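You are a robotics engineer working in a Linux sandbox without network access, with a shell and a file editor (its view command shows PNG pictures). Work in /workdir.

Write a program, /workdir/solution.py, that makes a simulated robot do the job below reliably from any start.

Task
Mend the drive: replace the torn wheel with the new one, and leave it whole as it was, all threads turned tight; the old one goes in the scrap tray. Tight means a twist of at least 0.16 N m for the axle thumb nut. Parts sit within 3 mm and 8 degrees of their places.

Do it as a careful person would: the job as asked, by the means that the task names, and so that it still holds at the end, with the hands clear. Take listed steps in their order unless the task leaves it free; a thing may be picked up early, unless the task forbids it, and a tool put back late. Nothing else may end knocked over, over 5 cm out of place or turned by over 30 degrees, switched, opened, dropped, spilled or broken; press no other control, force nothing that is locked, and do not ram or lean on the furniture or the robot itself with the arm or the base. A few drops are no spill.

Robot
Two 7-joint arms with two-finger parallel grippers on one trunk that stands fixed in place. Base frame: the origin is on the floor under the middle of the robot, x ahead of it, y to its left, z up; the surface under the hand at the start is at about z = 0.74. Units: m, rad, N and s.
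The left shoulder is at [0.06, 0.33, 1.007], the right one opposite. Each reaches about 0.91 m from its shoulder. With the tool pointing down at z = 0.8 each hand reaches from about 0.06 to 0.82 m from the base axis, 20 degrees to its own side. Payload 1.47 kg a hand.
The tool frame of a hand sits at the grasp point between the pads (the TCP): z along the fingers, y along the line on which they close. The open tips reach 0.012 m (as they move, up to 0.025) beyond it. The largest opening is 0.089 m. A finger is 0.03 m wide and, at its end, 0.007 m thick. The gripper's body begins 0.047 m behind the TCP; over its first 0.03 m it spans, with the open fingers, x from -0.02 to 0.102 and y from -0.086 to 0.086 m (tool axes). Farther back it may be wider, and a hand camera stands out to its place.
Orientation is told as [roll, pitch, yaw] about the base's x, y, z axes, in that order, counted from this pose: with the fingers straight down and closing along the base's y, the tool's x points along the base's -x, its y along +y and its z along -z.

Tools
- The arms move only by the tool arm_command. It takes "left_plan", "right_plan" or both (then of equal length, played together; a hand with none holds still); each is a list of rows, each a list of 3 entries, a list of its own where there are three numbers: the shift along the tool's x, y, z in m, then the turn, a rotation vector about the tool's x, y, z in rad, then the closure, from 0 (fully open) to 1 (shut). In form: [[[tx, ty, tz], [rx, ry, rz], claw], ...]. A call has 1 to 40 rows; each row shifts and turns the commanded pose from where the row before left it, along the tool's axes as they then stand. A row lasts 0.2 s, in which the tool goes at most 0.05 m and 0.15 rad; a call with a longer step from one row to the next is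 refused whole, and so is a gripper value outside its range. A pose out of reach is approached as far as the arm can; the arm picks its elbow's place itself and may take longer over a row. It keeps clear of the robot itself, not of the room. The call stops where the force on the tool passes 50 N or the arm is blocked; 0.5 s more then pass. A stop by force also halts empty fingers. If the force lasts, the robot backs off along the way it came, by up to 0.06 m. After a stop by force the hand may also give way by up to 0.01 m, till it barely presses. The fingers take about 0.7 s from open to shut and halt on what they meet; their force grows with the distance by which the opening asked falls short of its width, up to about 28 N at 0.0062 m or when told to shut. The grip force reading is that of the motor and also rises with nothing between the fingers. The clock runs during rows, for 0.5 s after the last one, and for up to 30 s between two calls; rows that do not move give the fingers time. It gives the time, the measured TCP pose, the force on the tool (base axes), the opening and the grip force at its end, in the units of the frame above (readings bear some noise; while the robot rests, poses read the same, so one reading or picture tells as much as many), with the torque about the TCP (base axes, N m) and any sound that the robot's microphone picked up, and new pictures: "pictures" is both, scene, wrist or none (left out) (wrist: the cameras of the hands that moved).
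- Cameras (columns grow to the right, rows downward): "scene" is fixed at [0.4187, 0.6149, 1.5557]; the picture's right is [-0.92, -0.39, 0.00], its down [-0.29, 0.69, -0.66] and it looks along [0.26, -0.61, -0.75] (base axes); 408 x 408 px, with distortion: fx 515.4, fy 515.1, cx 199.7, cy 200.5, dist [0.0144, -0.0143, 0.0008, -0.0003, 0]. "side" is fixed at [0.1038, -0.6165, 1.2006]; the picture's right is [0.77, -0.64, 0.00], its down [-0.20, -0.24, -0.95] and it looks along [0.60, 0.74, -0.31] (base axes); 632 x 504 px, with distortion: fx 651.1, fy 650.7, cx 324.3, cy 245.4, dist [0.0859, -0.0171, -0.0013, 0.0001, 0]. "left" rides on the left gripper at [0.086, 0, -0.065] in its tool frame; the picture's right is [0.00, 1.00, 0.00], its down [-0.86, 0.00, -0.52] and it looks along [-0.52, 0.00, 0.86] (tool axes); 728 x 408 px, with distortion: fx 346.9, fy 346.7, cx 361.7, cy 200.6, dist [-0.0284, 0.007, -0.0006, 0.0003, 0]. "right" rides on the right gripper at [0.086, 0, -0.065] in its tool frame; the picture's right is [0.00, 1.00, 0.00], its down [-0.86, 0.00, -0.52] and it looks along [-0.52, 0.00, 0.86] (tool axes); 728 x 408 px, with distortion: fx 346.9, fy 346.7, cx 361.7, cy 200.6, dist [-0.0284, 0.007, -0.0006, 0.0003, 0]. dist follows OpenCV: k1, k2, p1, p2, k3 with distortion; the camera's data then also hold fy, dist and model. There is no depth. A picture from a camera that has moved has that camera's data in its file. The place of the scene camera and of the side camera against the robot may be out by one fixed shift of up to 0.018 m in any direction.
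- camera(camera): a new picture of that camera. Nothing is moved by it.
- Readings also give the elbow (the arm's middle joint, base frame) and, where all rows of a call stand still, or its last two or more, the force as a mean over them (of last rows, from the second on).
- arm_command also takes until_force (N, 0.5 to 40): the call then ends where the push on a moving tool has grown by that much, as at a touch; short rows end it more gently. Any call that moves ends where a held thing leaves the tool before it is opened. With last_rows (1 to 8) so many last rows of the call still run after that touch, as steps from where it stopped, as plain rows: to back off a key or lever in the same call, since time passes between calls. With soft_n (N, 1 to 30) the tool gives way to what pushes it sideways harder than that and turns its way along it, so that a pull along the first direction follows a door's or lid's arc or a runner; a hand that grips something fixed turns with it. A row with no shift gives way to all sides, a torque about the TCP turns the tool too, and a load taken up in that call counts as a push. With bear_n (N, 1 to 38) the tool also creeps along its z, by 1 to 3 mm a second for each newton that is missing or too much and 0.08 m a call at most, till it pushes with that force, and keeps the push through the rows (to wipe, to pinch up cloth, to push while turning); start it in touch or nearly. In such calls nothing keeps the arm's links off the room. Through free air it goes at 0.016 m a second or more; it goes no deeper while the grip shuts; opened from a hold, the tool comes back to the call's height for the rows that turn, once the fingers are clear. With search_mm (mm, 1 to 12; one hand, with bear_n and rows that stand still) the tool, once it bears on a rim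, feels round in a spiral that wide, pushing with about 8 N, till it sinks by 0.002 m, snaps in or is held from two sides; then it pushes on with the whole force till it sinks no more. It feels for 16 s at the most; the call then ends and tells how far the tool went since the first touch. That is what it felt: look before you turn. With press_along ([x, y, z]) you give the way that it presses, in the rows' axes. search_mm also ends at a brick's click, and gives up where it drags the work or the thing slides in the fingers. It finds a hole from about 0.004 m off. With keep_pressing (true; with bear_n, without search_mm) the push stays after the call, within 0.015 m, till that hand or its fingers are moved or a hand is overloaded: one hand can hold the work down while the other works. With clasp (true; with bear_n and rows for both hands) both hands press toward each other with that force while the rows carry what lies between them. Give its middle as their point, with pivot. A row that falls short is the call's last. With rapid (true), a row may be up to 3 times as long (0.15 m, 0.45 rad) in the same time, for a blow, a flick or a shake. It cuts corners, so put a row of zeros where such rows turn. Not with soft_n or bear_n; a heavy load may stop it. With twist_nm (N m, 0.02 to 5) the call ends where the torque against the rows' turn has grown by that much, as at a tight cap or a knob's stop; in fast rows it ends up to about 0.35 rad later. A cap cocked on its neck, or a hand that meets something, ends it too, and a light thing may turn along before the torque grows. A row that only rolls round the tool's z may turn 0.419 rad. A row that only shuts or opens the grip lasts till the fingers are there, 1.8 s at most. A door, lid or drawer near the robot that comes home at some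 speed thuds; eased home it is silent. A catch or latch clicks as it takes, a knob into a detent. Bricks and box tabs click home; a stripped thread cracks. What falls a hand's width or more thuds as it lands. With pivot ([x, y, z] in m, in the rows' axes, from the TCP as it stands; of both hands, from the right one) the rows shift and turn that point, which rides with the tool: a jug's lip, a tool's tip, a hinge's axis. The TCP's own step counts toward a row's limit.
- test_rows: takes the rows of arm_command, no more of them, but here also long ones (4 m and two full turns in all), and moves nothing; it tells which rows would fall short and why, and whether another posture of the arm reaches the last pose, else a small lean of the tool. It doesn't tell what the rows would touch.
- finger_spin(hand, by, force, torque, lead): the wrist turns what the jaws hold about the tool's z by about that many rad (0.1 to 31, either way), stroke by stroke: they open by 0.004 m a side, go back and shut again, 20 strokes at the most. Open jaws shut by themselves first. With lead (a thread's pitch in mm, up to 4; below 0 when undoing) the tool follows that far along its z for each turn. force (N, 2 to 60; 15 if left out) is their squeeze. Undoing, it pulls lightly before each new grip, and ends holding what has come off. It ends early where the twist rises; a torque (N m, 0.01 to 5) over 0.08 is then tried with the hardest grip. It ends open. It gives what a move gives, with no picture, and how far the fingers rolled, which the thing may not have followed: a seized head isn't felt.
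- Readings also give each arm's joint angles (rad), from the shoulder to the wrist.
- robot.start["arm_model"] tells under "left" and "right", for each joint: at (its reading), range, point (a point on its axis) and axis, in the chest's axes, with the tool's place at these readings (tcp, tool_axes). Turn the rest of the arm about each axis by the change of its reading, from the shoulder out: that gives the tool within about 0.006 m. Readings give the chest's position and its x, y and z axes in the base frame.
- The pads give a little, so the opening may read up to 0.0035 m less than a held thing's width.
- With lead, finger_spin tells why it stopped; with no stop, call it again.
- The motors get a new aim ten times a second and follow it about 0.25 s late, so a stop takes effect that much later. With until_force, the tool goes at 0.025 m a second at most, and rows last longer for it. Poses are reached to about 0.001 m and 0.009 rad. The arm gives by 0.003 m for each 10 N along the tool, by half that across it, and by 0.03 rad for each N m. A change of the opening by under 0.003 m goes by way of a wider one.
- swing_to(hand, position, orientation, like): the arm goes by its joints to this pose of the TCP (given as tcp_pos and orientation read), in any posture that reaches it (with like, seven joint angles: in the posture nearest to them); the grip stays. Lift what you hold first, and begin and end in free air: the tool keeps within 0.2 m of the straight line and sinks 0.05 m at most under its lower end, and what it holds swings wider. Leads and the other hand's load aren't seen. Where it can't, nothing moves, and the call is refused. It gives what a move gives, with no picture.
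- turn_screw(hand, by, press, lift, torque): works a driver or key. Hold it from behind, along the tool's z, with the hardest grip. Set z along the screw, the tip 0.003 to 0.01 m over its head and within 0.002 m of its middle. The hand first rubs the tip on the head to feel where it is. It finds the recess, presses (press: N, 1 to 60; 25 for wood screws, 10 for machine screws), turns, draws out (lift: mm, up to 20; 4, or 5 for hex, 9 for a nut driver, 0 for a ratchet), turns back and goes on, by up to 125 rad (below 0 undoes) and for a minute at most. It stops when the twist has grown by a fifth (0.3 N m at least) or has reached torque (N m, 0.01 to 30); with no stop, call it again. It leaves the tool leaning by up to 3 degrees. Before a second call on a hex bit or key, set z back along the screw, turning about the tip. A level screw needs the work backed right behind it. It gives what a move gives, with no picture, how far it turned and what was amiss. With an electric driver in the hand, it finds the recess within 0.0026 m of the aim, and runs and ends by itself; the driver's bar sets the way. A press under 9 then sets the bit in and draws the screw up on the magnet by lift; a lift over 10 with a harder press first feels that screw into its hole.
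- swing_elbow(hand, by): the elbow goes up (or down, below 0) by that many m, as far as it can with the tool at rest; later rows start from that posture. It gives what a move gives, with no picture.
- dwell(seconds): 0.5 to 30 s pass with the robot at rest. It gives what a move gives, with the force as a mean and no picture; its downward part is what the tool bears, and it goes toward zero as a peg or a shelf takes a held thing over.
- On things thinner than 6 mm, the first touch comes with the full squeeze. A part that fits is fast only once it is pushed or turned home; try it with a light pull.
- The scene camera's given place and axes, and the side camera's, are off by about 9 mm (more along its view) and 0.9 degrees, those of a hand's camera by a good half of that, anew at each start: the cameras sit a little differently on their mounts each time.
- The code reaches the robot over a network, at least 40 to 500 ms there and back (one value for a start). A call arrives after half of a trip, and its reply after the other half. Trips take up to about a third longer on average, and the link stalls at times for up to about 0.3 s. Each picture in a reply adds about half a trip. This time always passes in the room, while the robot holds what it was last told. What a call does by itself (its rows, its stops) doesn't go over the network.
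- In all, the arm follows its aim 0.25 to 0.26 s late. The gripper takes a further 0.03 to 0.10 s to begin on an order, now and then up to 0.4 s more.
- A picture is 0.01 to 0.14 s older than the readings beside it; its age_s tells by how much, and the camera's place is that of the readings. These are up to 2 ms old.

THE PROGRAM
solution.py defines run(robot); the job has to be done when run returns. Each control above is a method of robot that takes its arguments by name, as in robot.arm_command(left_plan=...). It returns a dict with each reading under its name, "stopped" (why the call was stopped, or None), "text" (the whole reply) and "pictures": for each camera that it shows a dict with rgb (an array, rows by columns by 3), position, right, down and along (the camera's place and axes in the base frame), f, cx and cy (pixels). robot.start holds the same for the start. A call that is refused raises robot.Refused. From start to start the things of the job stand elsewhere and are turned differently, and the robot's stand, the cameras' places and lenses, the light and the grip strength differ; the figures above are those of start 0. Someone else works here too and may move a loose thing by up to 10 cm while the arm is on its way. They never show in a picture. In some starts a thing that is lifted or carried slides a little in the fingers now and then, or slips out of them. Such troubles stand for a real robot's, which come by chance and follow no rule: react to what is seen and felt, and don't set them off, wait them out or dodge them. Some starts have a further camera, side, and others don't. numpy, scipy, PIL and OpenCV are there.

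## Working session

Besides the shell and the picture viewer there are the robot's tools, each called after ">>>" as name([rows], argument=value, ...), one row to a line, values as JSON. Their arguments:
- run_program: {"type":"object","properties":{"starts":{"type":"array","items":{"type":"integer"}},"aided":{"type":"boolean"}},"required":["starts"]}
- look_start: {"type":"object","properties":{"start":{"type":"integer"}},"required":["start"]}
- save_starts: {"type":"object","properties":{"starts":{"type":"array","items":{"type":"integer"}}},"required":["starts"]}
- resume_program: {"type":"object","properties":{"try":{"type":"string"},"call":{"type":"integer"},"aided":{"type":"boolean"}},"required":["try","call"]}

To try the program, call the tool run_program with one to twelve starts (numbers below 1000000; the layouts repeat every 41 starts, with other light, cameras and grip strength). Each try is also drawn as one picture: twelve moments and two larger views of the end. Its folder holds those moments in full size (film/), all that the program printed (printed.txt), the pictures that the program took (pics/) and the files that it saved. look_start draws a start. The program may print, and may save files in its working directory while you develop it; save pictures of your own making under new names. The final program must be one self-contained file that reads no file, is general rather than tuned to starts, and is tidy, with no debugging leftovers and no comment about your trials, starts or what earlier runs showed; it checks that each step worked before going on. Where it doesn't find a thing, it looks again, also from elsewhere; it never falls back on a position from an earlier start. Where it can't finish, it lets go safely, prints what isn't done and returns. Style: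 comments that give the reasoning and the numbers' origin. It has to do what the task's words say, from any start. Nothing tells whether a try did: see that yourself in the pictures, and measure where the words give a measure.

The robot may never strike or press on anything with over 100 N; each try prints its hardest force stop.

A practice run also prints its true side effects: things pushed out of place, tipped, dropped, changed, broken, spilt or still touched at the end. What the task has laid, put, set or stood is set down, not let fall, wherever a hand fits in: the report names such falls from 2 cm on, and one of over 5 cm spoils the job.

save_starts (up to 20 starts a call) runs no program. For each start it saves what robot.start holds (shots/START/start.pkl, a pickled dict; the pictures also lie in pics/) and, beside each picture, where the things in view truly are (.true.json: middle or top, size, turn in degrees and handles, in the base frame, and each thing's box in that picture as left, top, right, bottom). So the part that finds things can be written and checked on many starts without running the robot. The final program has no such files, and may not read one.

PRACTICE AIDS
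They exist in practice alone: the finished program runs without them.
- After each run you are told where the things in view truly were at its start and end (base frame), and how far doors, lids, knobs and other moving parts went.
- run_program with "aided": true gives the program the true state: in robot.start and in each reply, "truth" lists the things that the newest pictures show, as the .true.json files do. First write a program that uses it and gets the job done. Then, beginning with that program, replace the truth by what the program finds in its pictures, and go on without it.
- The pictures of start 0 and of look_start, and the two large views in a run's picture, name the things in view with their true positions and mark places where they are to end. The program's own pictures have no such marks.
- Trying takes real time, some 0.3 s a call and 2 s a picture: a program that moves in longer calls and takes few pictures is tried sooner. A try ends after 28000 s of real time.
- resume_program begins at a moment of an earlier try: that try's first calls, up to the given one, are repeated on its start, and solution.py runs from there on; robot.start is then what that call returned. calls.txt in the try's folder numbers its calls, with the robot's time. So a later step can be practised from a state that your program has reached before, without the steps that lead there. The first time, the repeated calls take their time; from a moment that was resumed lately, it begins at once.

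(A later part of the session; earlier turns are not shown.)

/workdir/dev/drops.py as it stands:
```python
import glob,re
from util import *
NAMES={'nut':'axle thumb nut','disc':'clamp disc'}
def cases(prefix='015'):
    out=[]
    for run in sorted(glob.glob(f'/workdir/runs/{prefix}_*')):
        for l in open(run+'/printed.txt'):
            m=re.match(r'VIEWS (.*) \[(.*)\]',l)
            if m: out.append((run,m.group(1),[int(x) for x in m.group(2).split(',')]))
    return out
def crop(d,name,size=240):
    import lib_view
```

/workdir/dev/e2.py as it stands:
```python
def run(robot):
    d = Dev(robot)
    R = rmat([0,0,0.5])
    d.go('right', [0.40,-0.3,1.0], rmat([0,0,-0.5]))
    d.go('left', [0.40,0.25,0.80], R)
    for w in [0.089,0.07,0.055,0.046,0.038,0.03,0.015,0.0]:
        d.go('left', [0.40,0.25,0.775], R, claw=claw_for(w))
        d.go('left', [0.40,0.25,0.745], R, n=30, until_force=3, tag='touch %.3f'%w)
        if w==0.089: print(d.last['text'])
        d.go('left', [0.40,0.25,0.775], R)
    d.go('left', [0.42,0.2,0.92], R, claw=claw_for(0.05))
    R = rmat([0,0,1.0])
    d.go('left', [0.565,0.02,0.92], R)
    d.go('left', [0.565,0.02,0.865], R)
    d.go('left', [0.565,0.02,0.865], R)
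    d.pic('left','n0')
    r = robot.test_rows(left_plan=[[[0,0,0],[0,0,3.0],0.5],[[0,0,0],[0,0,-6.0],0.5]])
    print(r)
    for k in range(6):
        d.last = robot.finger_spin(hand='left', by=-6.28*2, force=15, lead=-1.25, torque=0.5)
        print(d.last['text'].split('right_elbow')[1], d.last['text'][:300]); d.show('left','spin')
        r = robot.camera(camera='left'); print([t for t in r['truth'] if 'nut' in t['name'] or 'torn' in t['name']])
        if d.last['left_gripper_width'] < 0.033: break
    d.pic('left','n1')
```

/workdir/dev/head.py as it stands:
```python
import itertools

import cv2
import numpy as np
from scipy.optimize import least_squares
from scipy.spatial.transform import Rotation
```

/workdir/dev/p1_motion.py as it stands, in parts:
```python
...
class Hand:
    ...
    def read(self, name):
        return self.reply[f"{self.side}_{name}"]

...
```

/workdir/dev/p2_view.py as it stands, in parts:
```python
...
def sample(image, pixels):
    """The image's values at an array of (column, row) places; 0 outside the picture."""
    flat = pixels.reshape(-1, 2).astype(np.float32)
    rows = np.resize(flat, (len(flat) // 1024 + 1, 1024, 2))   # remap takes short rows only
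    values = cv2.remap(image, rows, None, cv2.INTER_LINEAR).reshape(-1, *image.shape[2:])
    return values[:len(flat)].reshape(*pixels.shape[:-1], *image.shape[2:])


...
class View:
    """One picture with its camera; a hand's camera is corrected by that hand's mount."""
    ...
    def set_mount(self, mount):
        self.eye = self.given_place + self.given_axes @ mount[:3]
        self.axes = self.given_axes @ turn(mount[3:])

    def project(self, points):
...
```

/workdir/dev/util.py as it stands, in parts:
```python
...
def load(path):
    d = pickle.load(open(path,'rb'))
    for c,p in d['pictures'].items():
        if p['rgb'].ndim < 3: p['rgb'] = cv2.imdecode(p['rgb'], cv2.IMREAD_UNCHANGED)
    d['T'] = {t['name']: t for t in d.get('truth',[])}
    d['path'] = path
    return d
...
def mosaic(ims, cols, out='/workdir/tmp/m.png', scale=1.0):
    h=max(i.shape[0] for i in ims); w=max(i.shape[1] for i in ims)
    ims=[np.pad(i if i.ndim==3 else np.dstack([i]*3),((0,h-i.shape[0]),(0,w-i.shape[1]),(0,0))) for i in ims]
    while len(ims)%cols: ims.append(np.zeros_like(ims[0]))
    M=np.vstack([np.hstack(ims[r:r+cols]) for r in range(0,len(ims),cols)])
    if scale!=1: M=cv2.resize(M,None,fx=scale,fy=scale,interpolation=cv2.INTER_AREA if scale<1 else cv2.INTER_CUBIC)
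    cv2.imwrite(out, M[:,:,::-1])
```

View /workdir/tmp/m1.png

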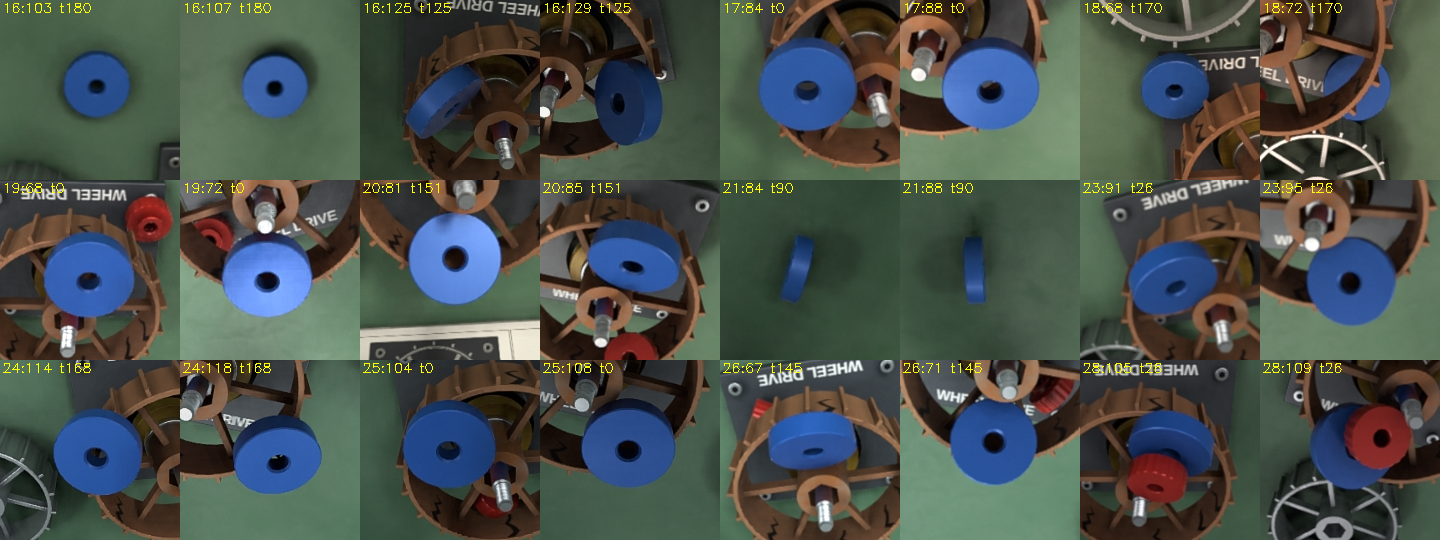

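View /workdir/tmp/m.png

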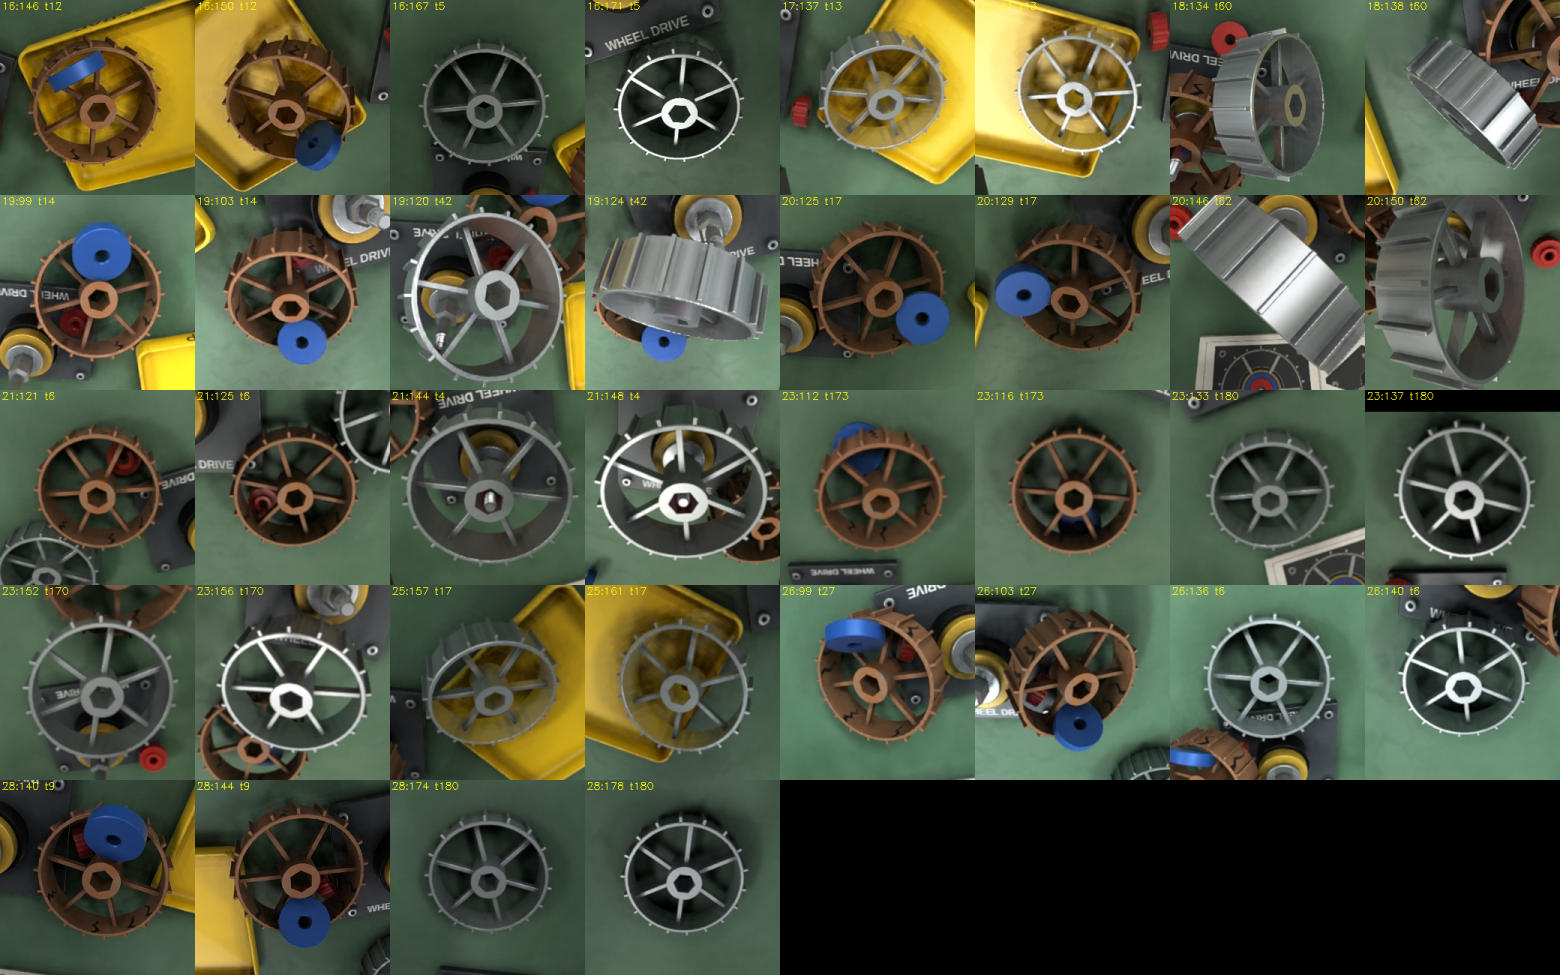

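```bash
cd /workdir
mkdir -p dev/v1; cp dev/head.py dev/p[1-4]_*.py dev/devtail.py dev/v1/; grep -l test_rows dev/*.py; cat dev/rec.py | head -30
cat > dev/d2.py <<'E'
import sys; sys.path.insert(0,'/workdir/dev')
from drops import *
exec(''.join(open('/workdir/dev/v1/'+f).read() for f in ('head.py','p1_motion.py','p2_view.py')))
def V(d):
    v=View(list(d['pictures'].values())[0]); v.set_mount(d['mount']); return v
def rect(d,z,c,half,res=0.0004):
    v=V(d); g=np.arange(-half,half,res); X,Y=np.meshgrid(g,g)
    P=np.stack([c[0]-Y,c[1]-X,np.full_like(X,z)],-1)
    return sample(list(d['pictures'].values())[0]['rgb'],v.project(P))
def grid(im,half,res,step):
    im=im.copy(); n=im.shape[0]
    for k in np.arange(-int(half/step),int(half/step)+1):
        u=int(round((k*step+half)/res)); col=(255,255,0) if k==0 else (0,255,255)
        im[u:u+1,::4]=col; im[::4,u:u+1]=col
    return im
if __name__=='__main__':
    ims=[]
    for run,n in (('015_start19',103),('015_start19',99),('015_start23',152),('015_start23',156),('015_start20',125),('015_start26',140)):
        d=load(f'/workdir/runs/{run}/v{n:03d}.pkl'); ims.append(grid(rect(d,0.75,d['axle'][0],0.1),0.1,0.0004,0.02))
    mosaic(ims,3)
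E
python3 dev/d2.py
```

```text
dev/e2.py

import pickle as _pickle
class Recorder:
    """dev only: logs calls, saves pictures with readings and truth"""
    def __init__(s, robot):
        s._r = robot; s.start = robot.start; s.Refused = robot.Refused; s.n = 0; s.log = open('calls_log.txt','w'); s.tag=''
        s.prev={}; s._save(robot.start, 'start')
    def _save(s, r, name):
        if 'left_tcp_pos' in r: s.prev = {k:v for k,v in r.items() if k!='pictures'}
        if r.get('pictures'):
            d = dict(s.prev); d.update(r); d['tag']=s.tag; d['pictures'] = {c: dict(p, rgb=cv2.imencode('.png', p['rgb'])[1]) for c,p in r['pictures'].items()}
            _pickle.dump(d, open('v%03d.pkl' % s.n, 'wb'))
    def __getattr__(s, name):
        f = getattr(s._r, name)
        def call(**kw):
            s.n += 1
            r = f(**kw)
            s._save(r, name)
            side = kw.get('hand') or ('left' if 'left_plan' in kw or kw.get('camera')=='left' else 'right')
            opts = {k:(len(v) if k.endswith('plan') else v) for k,v in kw.items()}
            extra = {k:v for k,v in r.items() if k not in ('text','pictures','truth','stopped','time_s') and not k.startswith(('left','right','chest'))}
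            print(s.n, r.get('time_s'), s.tag, name, opts, r.get(side+'_tcp_pos'), r.get(side+'_orientation'), 'F', r.get(side+'_wrist_force'), 'Tz', (r.get(side+'_torque') or [0,0,0])[2], 'w', r.get(side+'_gripper_width'), 'j7', (r.get(side+'_joint angles') or [0])[-1], extra or '', '|', r.get('stopped') or '', file=s.log, flush=True)
            if name=='camera' and r.get('truth'):
                print('      truth', [(t['name'][:9],t['centre'],t['yaw'],t['tilt']) for t in r['truth'] if 'centre' in t and t['name']!='leaflet'], file=s.log, flush=True)
            return r
        return call
```

View /workdir/tmp/m.png

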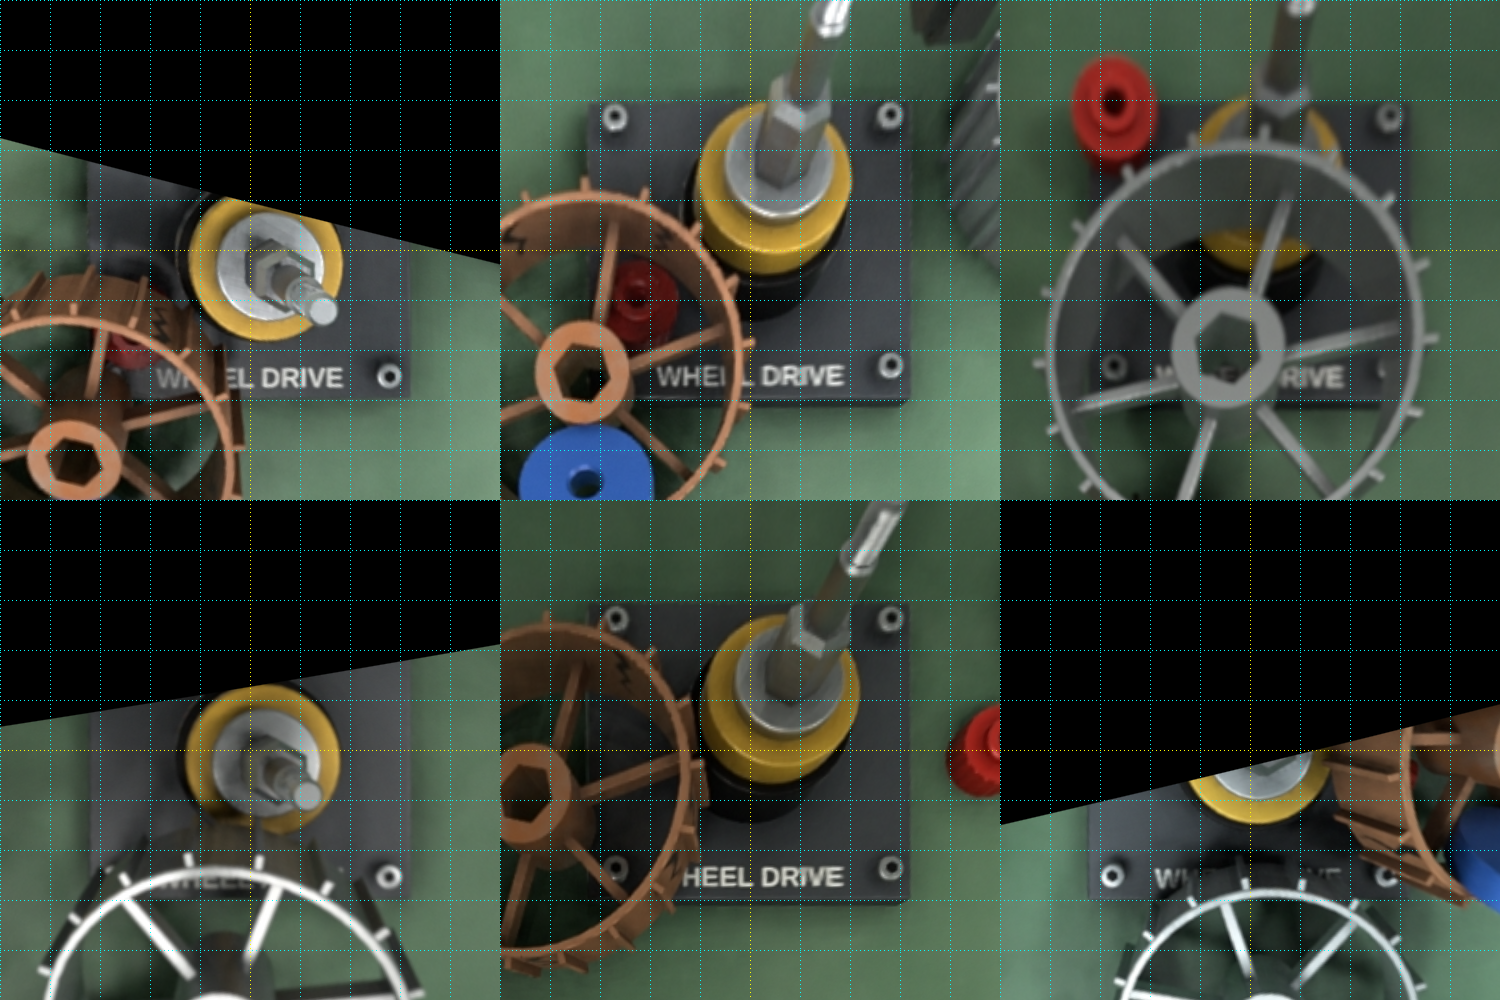

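```bash
cd /workdir; cat > dev/d3.py <<'E'
import json,glob,numpy as np,collections
S=collections.defaultdict(list)
for s in range(30):
    T={}
    for f in glob.glob(f'/workdir/shots/{s}/pics/*.true.json'):
        j=json.load(open(f)); j=j if isinstance(j,list) else j.get('things',j)
        for t in j: T[t['name']]=t
    ax=np.array(T['torn wheel']['centre'])
    for n,t in T.items():
        if 'centre' in t and n not in('torn wheel','new wheel','clamp disc','axle thumb nut','scrap tray'):
            S[n].append((tuple(np.round(np.array(t['centre'])-[ax[0],ax[1],0],2)),tuple(t.get('size',())),t.get('yaw'),t.get('tilt')))
for n,L in S.items(): print(n,len(L),collections.Counter(L).most_common(6))
E
python3 dev/d3.py | sed 's/np.float64//g' | cut -c1-700; grep -n -A3 test_rows dev/e2.py | head; grep -rh "test_rows" runs/00[2-4]*/calls_log.txt runs/00[2-4]*/printed.txt 2>/dev/null | head -3 | cut -c1-600
cat > dev/d4.py <<'E'
from d2 import *
ims=[]
for run,n,z in (('014_start4',169,0.756),('014_start4',169,0.7513),('014_start4',36,None),('014_start4',55,0.838),('014_start4',144,0.752),('014_start4',185,0.854)):
    d=load(f'/workdir/runs/{run}/v{n:03d}.pkl'); t=d['T']['clamp disc' if n in(55,144) else 'axle thumb nut']; print(t)
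    ims.append(grid(rect(d,z or t['foot_top_z'][1],t['centre'],0.025,0.000125),0.025,0.000125,0.005))
mosaic(ims,3)
E
cd dev; python3 d4.py
```

```text
17:    r = robot.test_rows(left_plan=[[[0,0,0],[0,0,3.0],0.5],[[0,0,0],[0,0,-6.0],0.5]])
18-    print(r)
19-    for k in range(6):
20-        d.last = robot.finger_spin(hand='left', by=-6.28*2, force=15, lead=-1.25, torque=0.5)
{'name': 'axle thumb nut', 'centre': [0.457, -0.07, 0.748], 'size': [0.032, 0.032, 0.016], 'yaw': 146.0, 'tilt': 180, 'foot_top_z': [0.74, 0.756]}
{'name': 'axle thumb nut', 'centre': [0.457, -0.07, 0.748], 'size': [0.032, 0.032, 0.016], 'yaw': 146.0, 'tilt': 180, 'foot_top_z': [0.74, 0.756]}
{'name': 'axle thumb nut', 'centre': [0.615, -0.13, 0.849], 'size': [0.032, 0.032, 0.016], 'yaw': -55.0, 'tilt': 0, 'foot_top_z': [0.841, 0.857]}
{'name': 'clamp disc', 'centre': [0.615, -0.13, 0.832], 'size': [0.046, 0.046, 0.012], 'yaw': -90.0, 'tilt': 0, 'foot_top_z': [0.826, 0.838]}
{'name': 'clamp disc', 'centre': [0.543, -0.261, 0.746], 'size': [0.046, 0.046, 0.012], 'yaw': -23.0, 'tilt': 0, 'foot_top_z': [0.74, 0.752]}
{'name': 'axle thumb nut', 'centre': [0.616, -0.13, 0.846], 'size': [0.032, 0.032, 0.016], 'yaw': 136.0, 'tilt': 180, 'foot_top_z': [0.838, 0.854]}
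```

View /workdir/tmp/m.png

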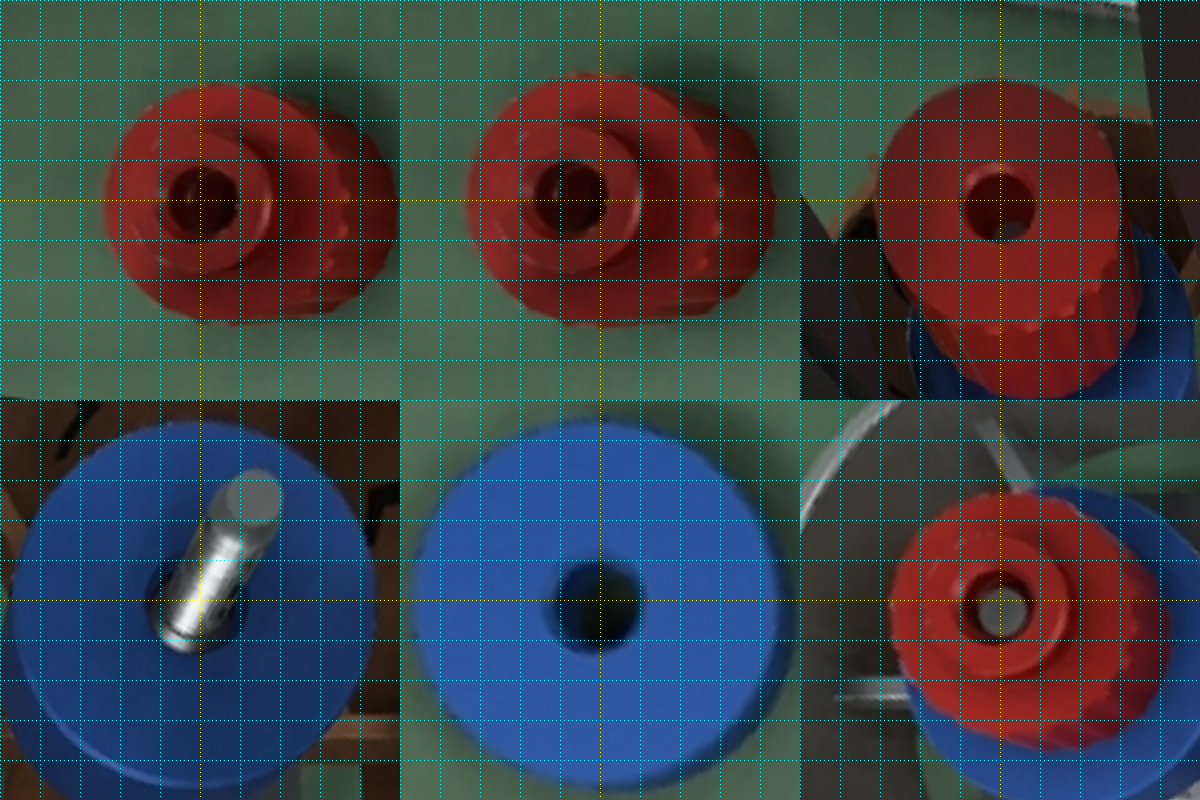

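View /workdir/runs/014_start4/film.png

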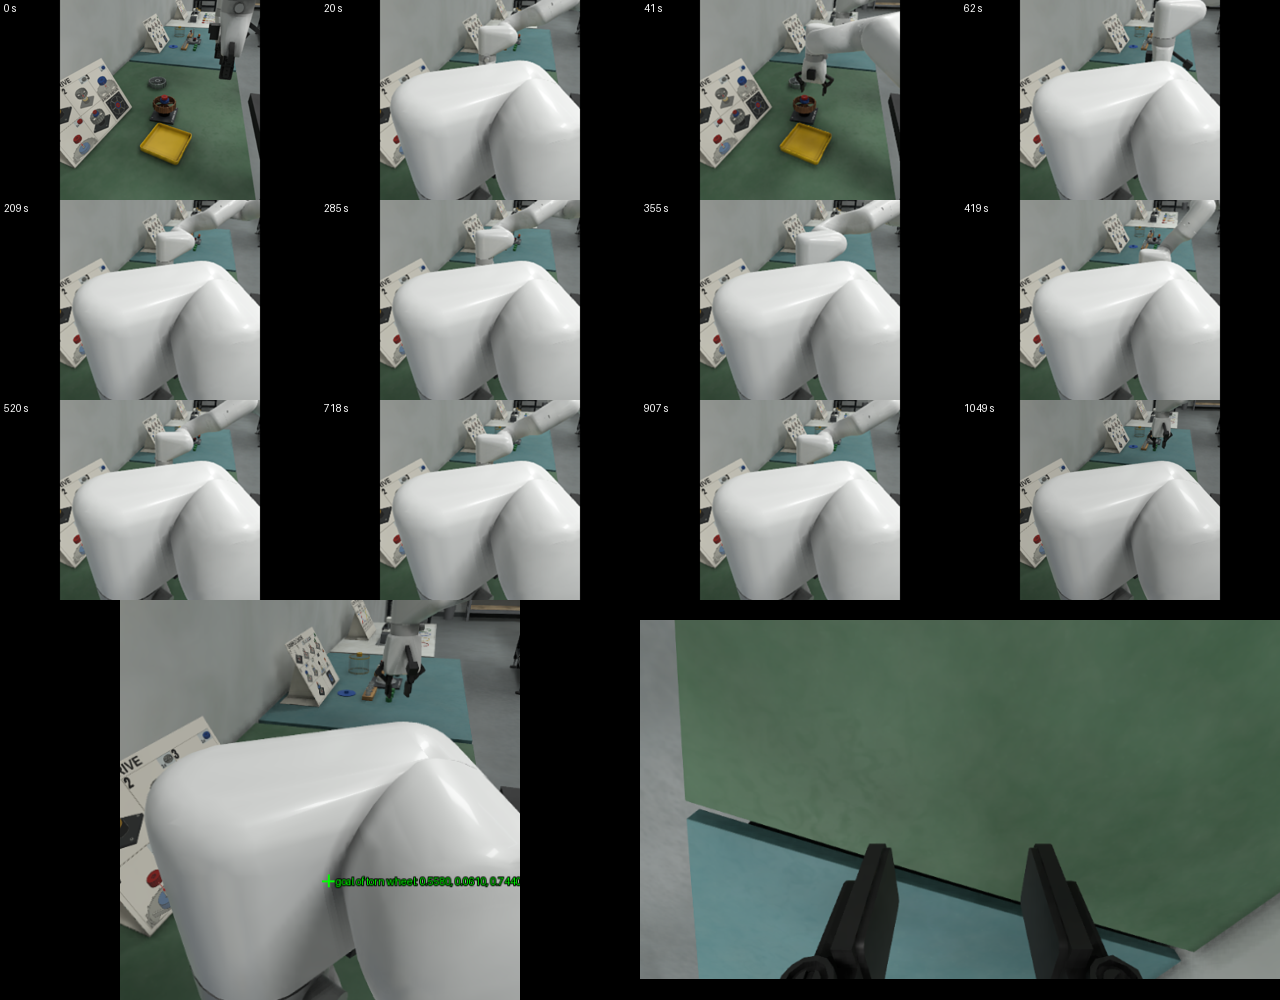

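```bash
cd /workdir/dev; cat > d5.py <<'E'
from d2 import *
import json
ims=[]
for s in (0,4,9,11,14,17,22,27):
    d=pickle.load(open(f'/workdir/shots/{s}/start.pkl','rb'))
    T={}
    for f in glob.glob(f'/workdir/shots/{s}/pics/*.true.json'):
        j=json.load(open(f))
        for t in (j if isinstance(j,list) else j['things']): T[t['name']]=t
    print(s,T['torn wheel']['centre'],{k:{a:b for a,b in v.items() if a!='name'} for k,v in T.items() if k not in('torn wheel','new wheel','clamp disc','axle thumb nut','scrap tray','scrap')})
    d['pictures']={'scene':d['pictures']['scene']}; d['mount']=np.zeros(6)
    ims.append(grid(rect(d,0.74,T['torn wheel']['centre'],0.45,0.0024),0.45,0.0024,0.1))
mosaic(ims,4)
E
python3 d5.py | cut -c1-400; grep -rh "would\|fall short" /workdir/runs/00*/printed.txt | head -3 | cut -c1-900
```

```text
0 [0.565, 0.02, 0.809] {}
4 [0.615, -0.13, 0.809] {}
9 [0.615, 0.02, 0.809] {}
11 [0.715, -0.13, 0.809] {}
14 [0.665, 0.07, 0.809] {}
17 [0.565, 0.02, 0.809] {}
22 [0.565, 0.07, 0.809] {}
27 [0.665, -0.08, 0.809] {}
{'stopped': None, 'text': 'left hand would fall short: row 1, 2 (row 1: joint 7 at its end (1 is at the shoulder); short by 0.0 m and 0.855 rad; another posture of the arm reaches the last pose)', 'left hand would fall short': 'row 1, 2 (row 1: joint 7 at its end (1 is at the shoulder); short by 0.0 m and 0.855 rad; another posture of the arm reaches the last pose)', 'truth': [{'name': 'new wheel', 'centre': [0.754, -0.174, 0.757], 'size': [0.115, 0.116, 0.034], 'yaw': -62.0, 'tilt': 0, 'foot_top_z': [0.74, 0.774]}, {'name': 'clamp disc', 'centre': [0.565, 0.02, 0.832], 'size': [0.046, 0.046, 0.012], 'yaw': -90.0, 'tilt': 0, 'foot_top_z': [0.826, 0.838]}, {'name': 'axle thumb nut', 'centre': [0.565, 0.02, 0.846], 'size': [0.032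, 0.032, 0.016], 'yaw': -90.0, 'tilt': 0, 'foot_top_z': [0.838, 0.854]}, {'name': 'torn wheel', 'centre': [0.565, 0.02, 0.809], 'size': [0.115, 0.116, 0.034], 'yaw
```

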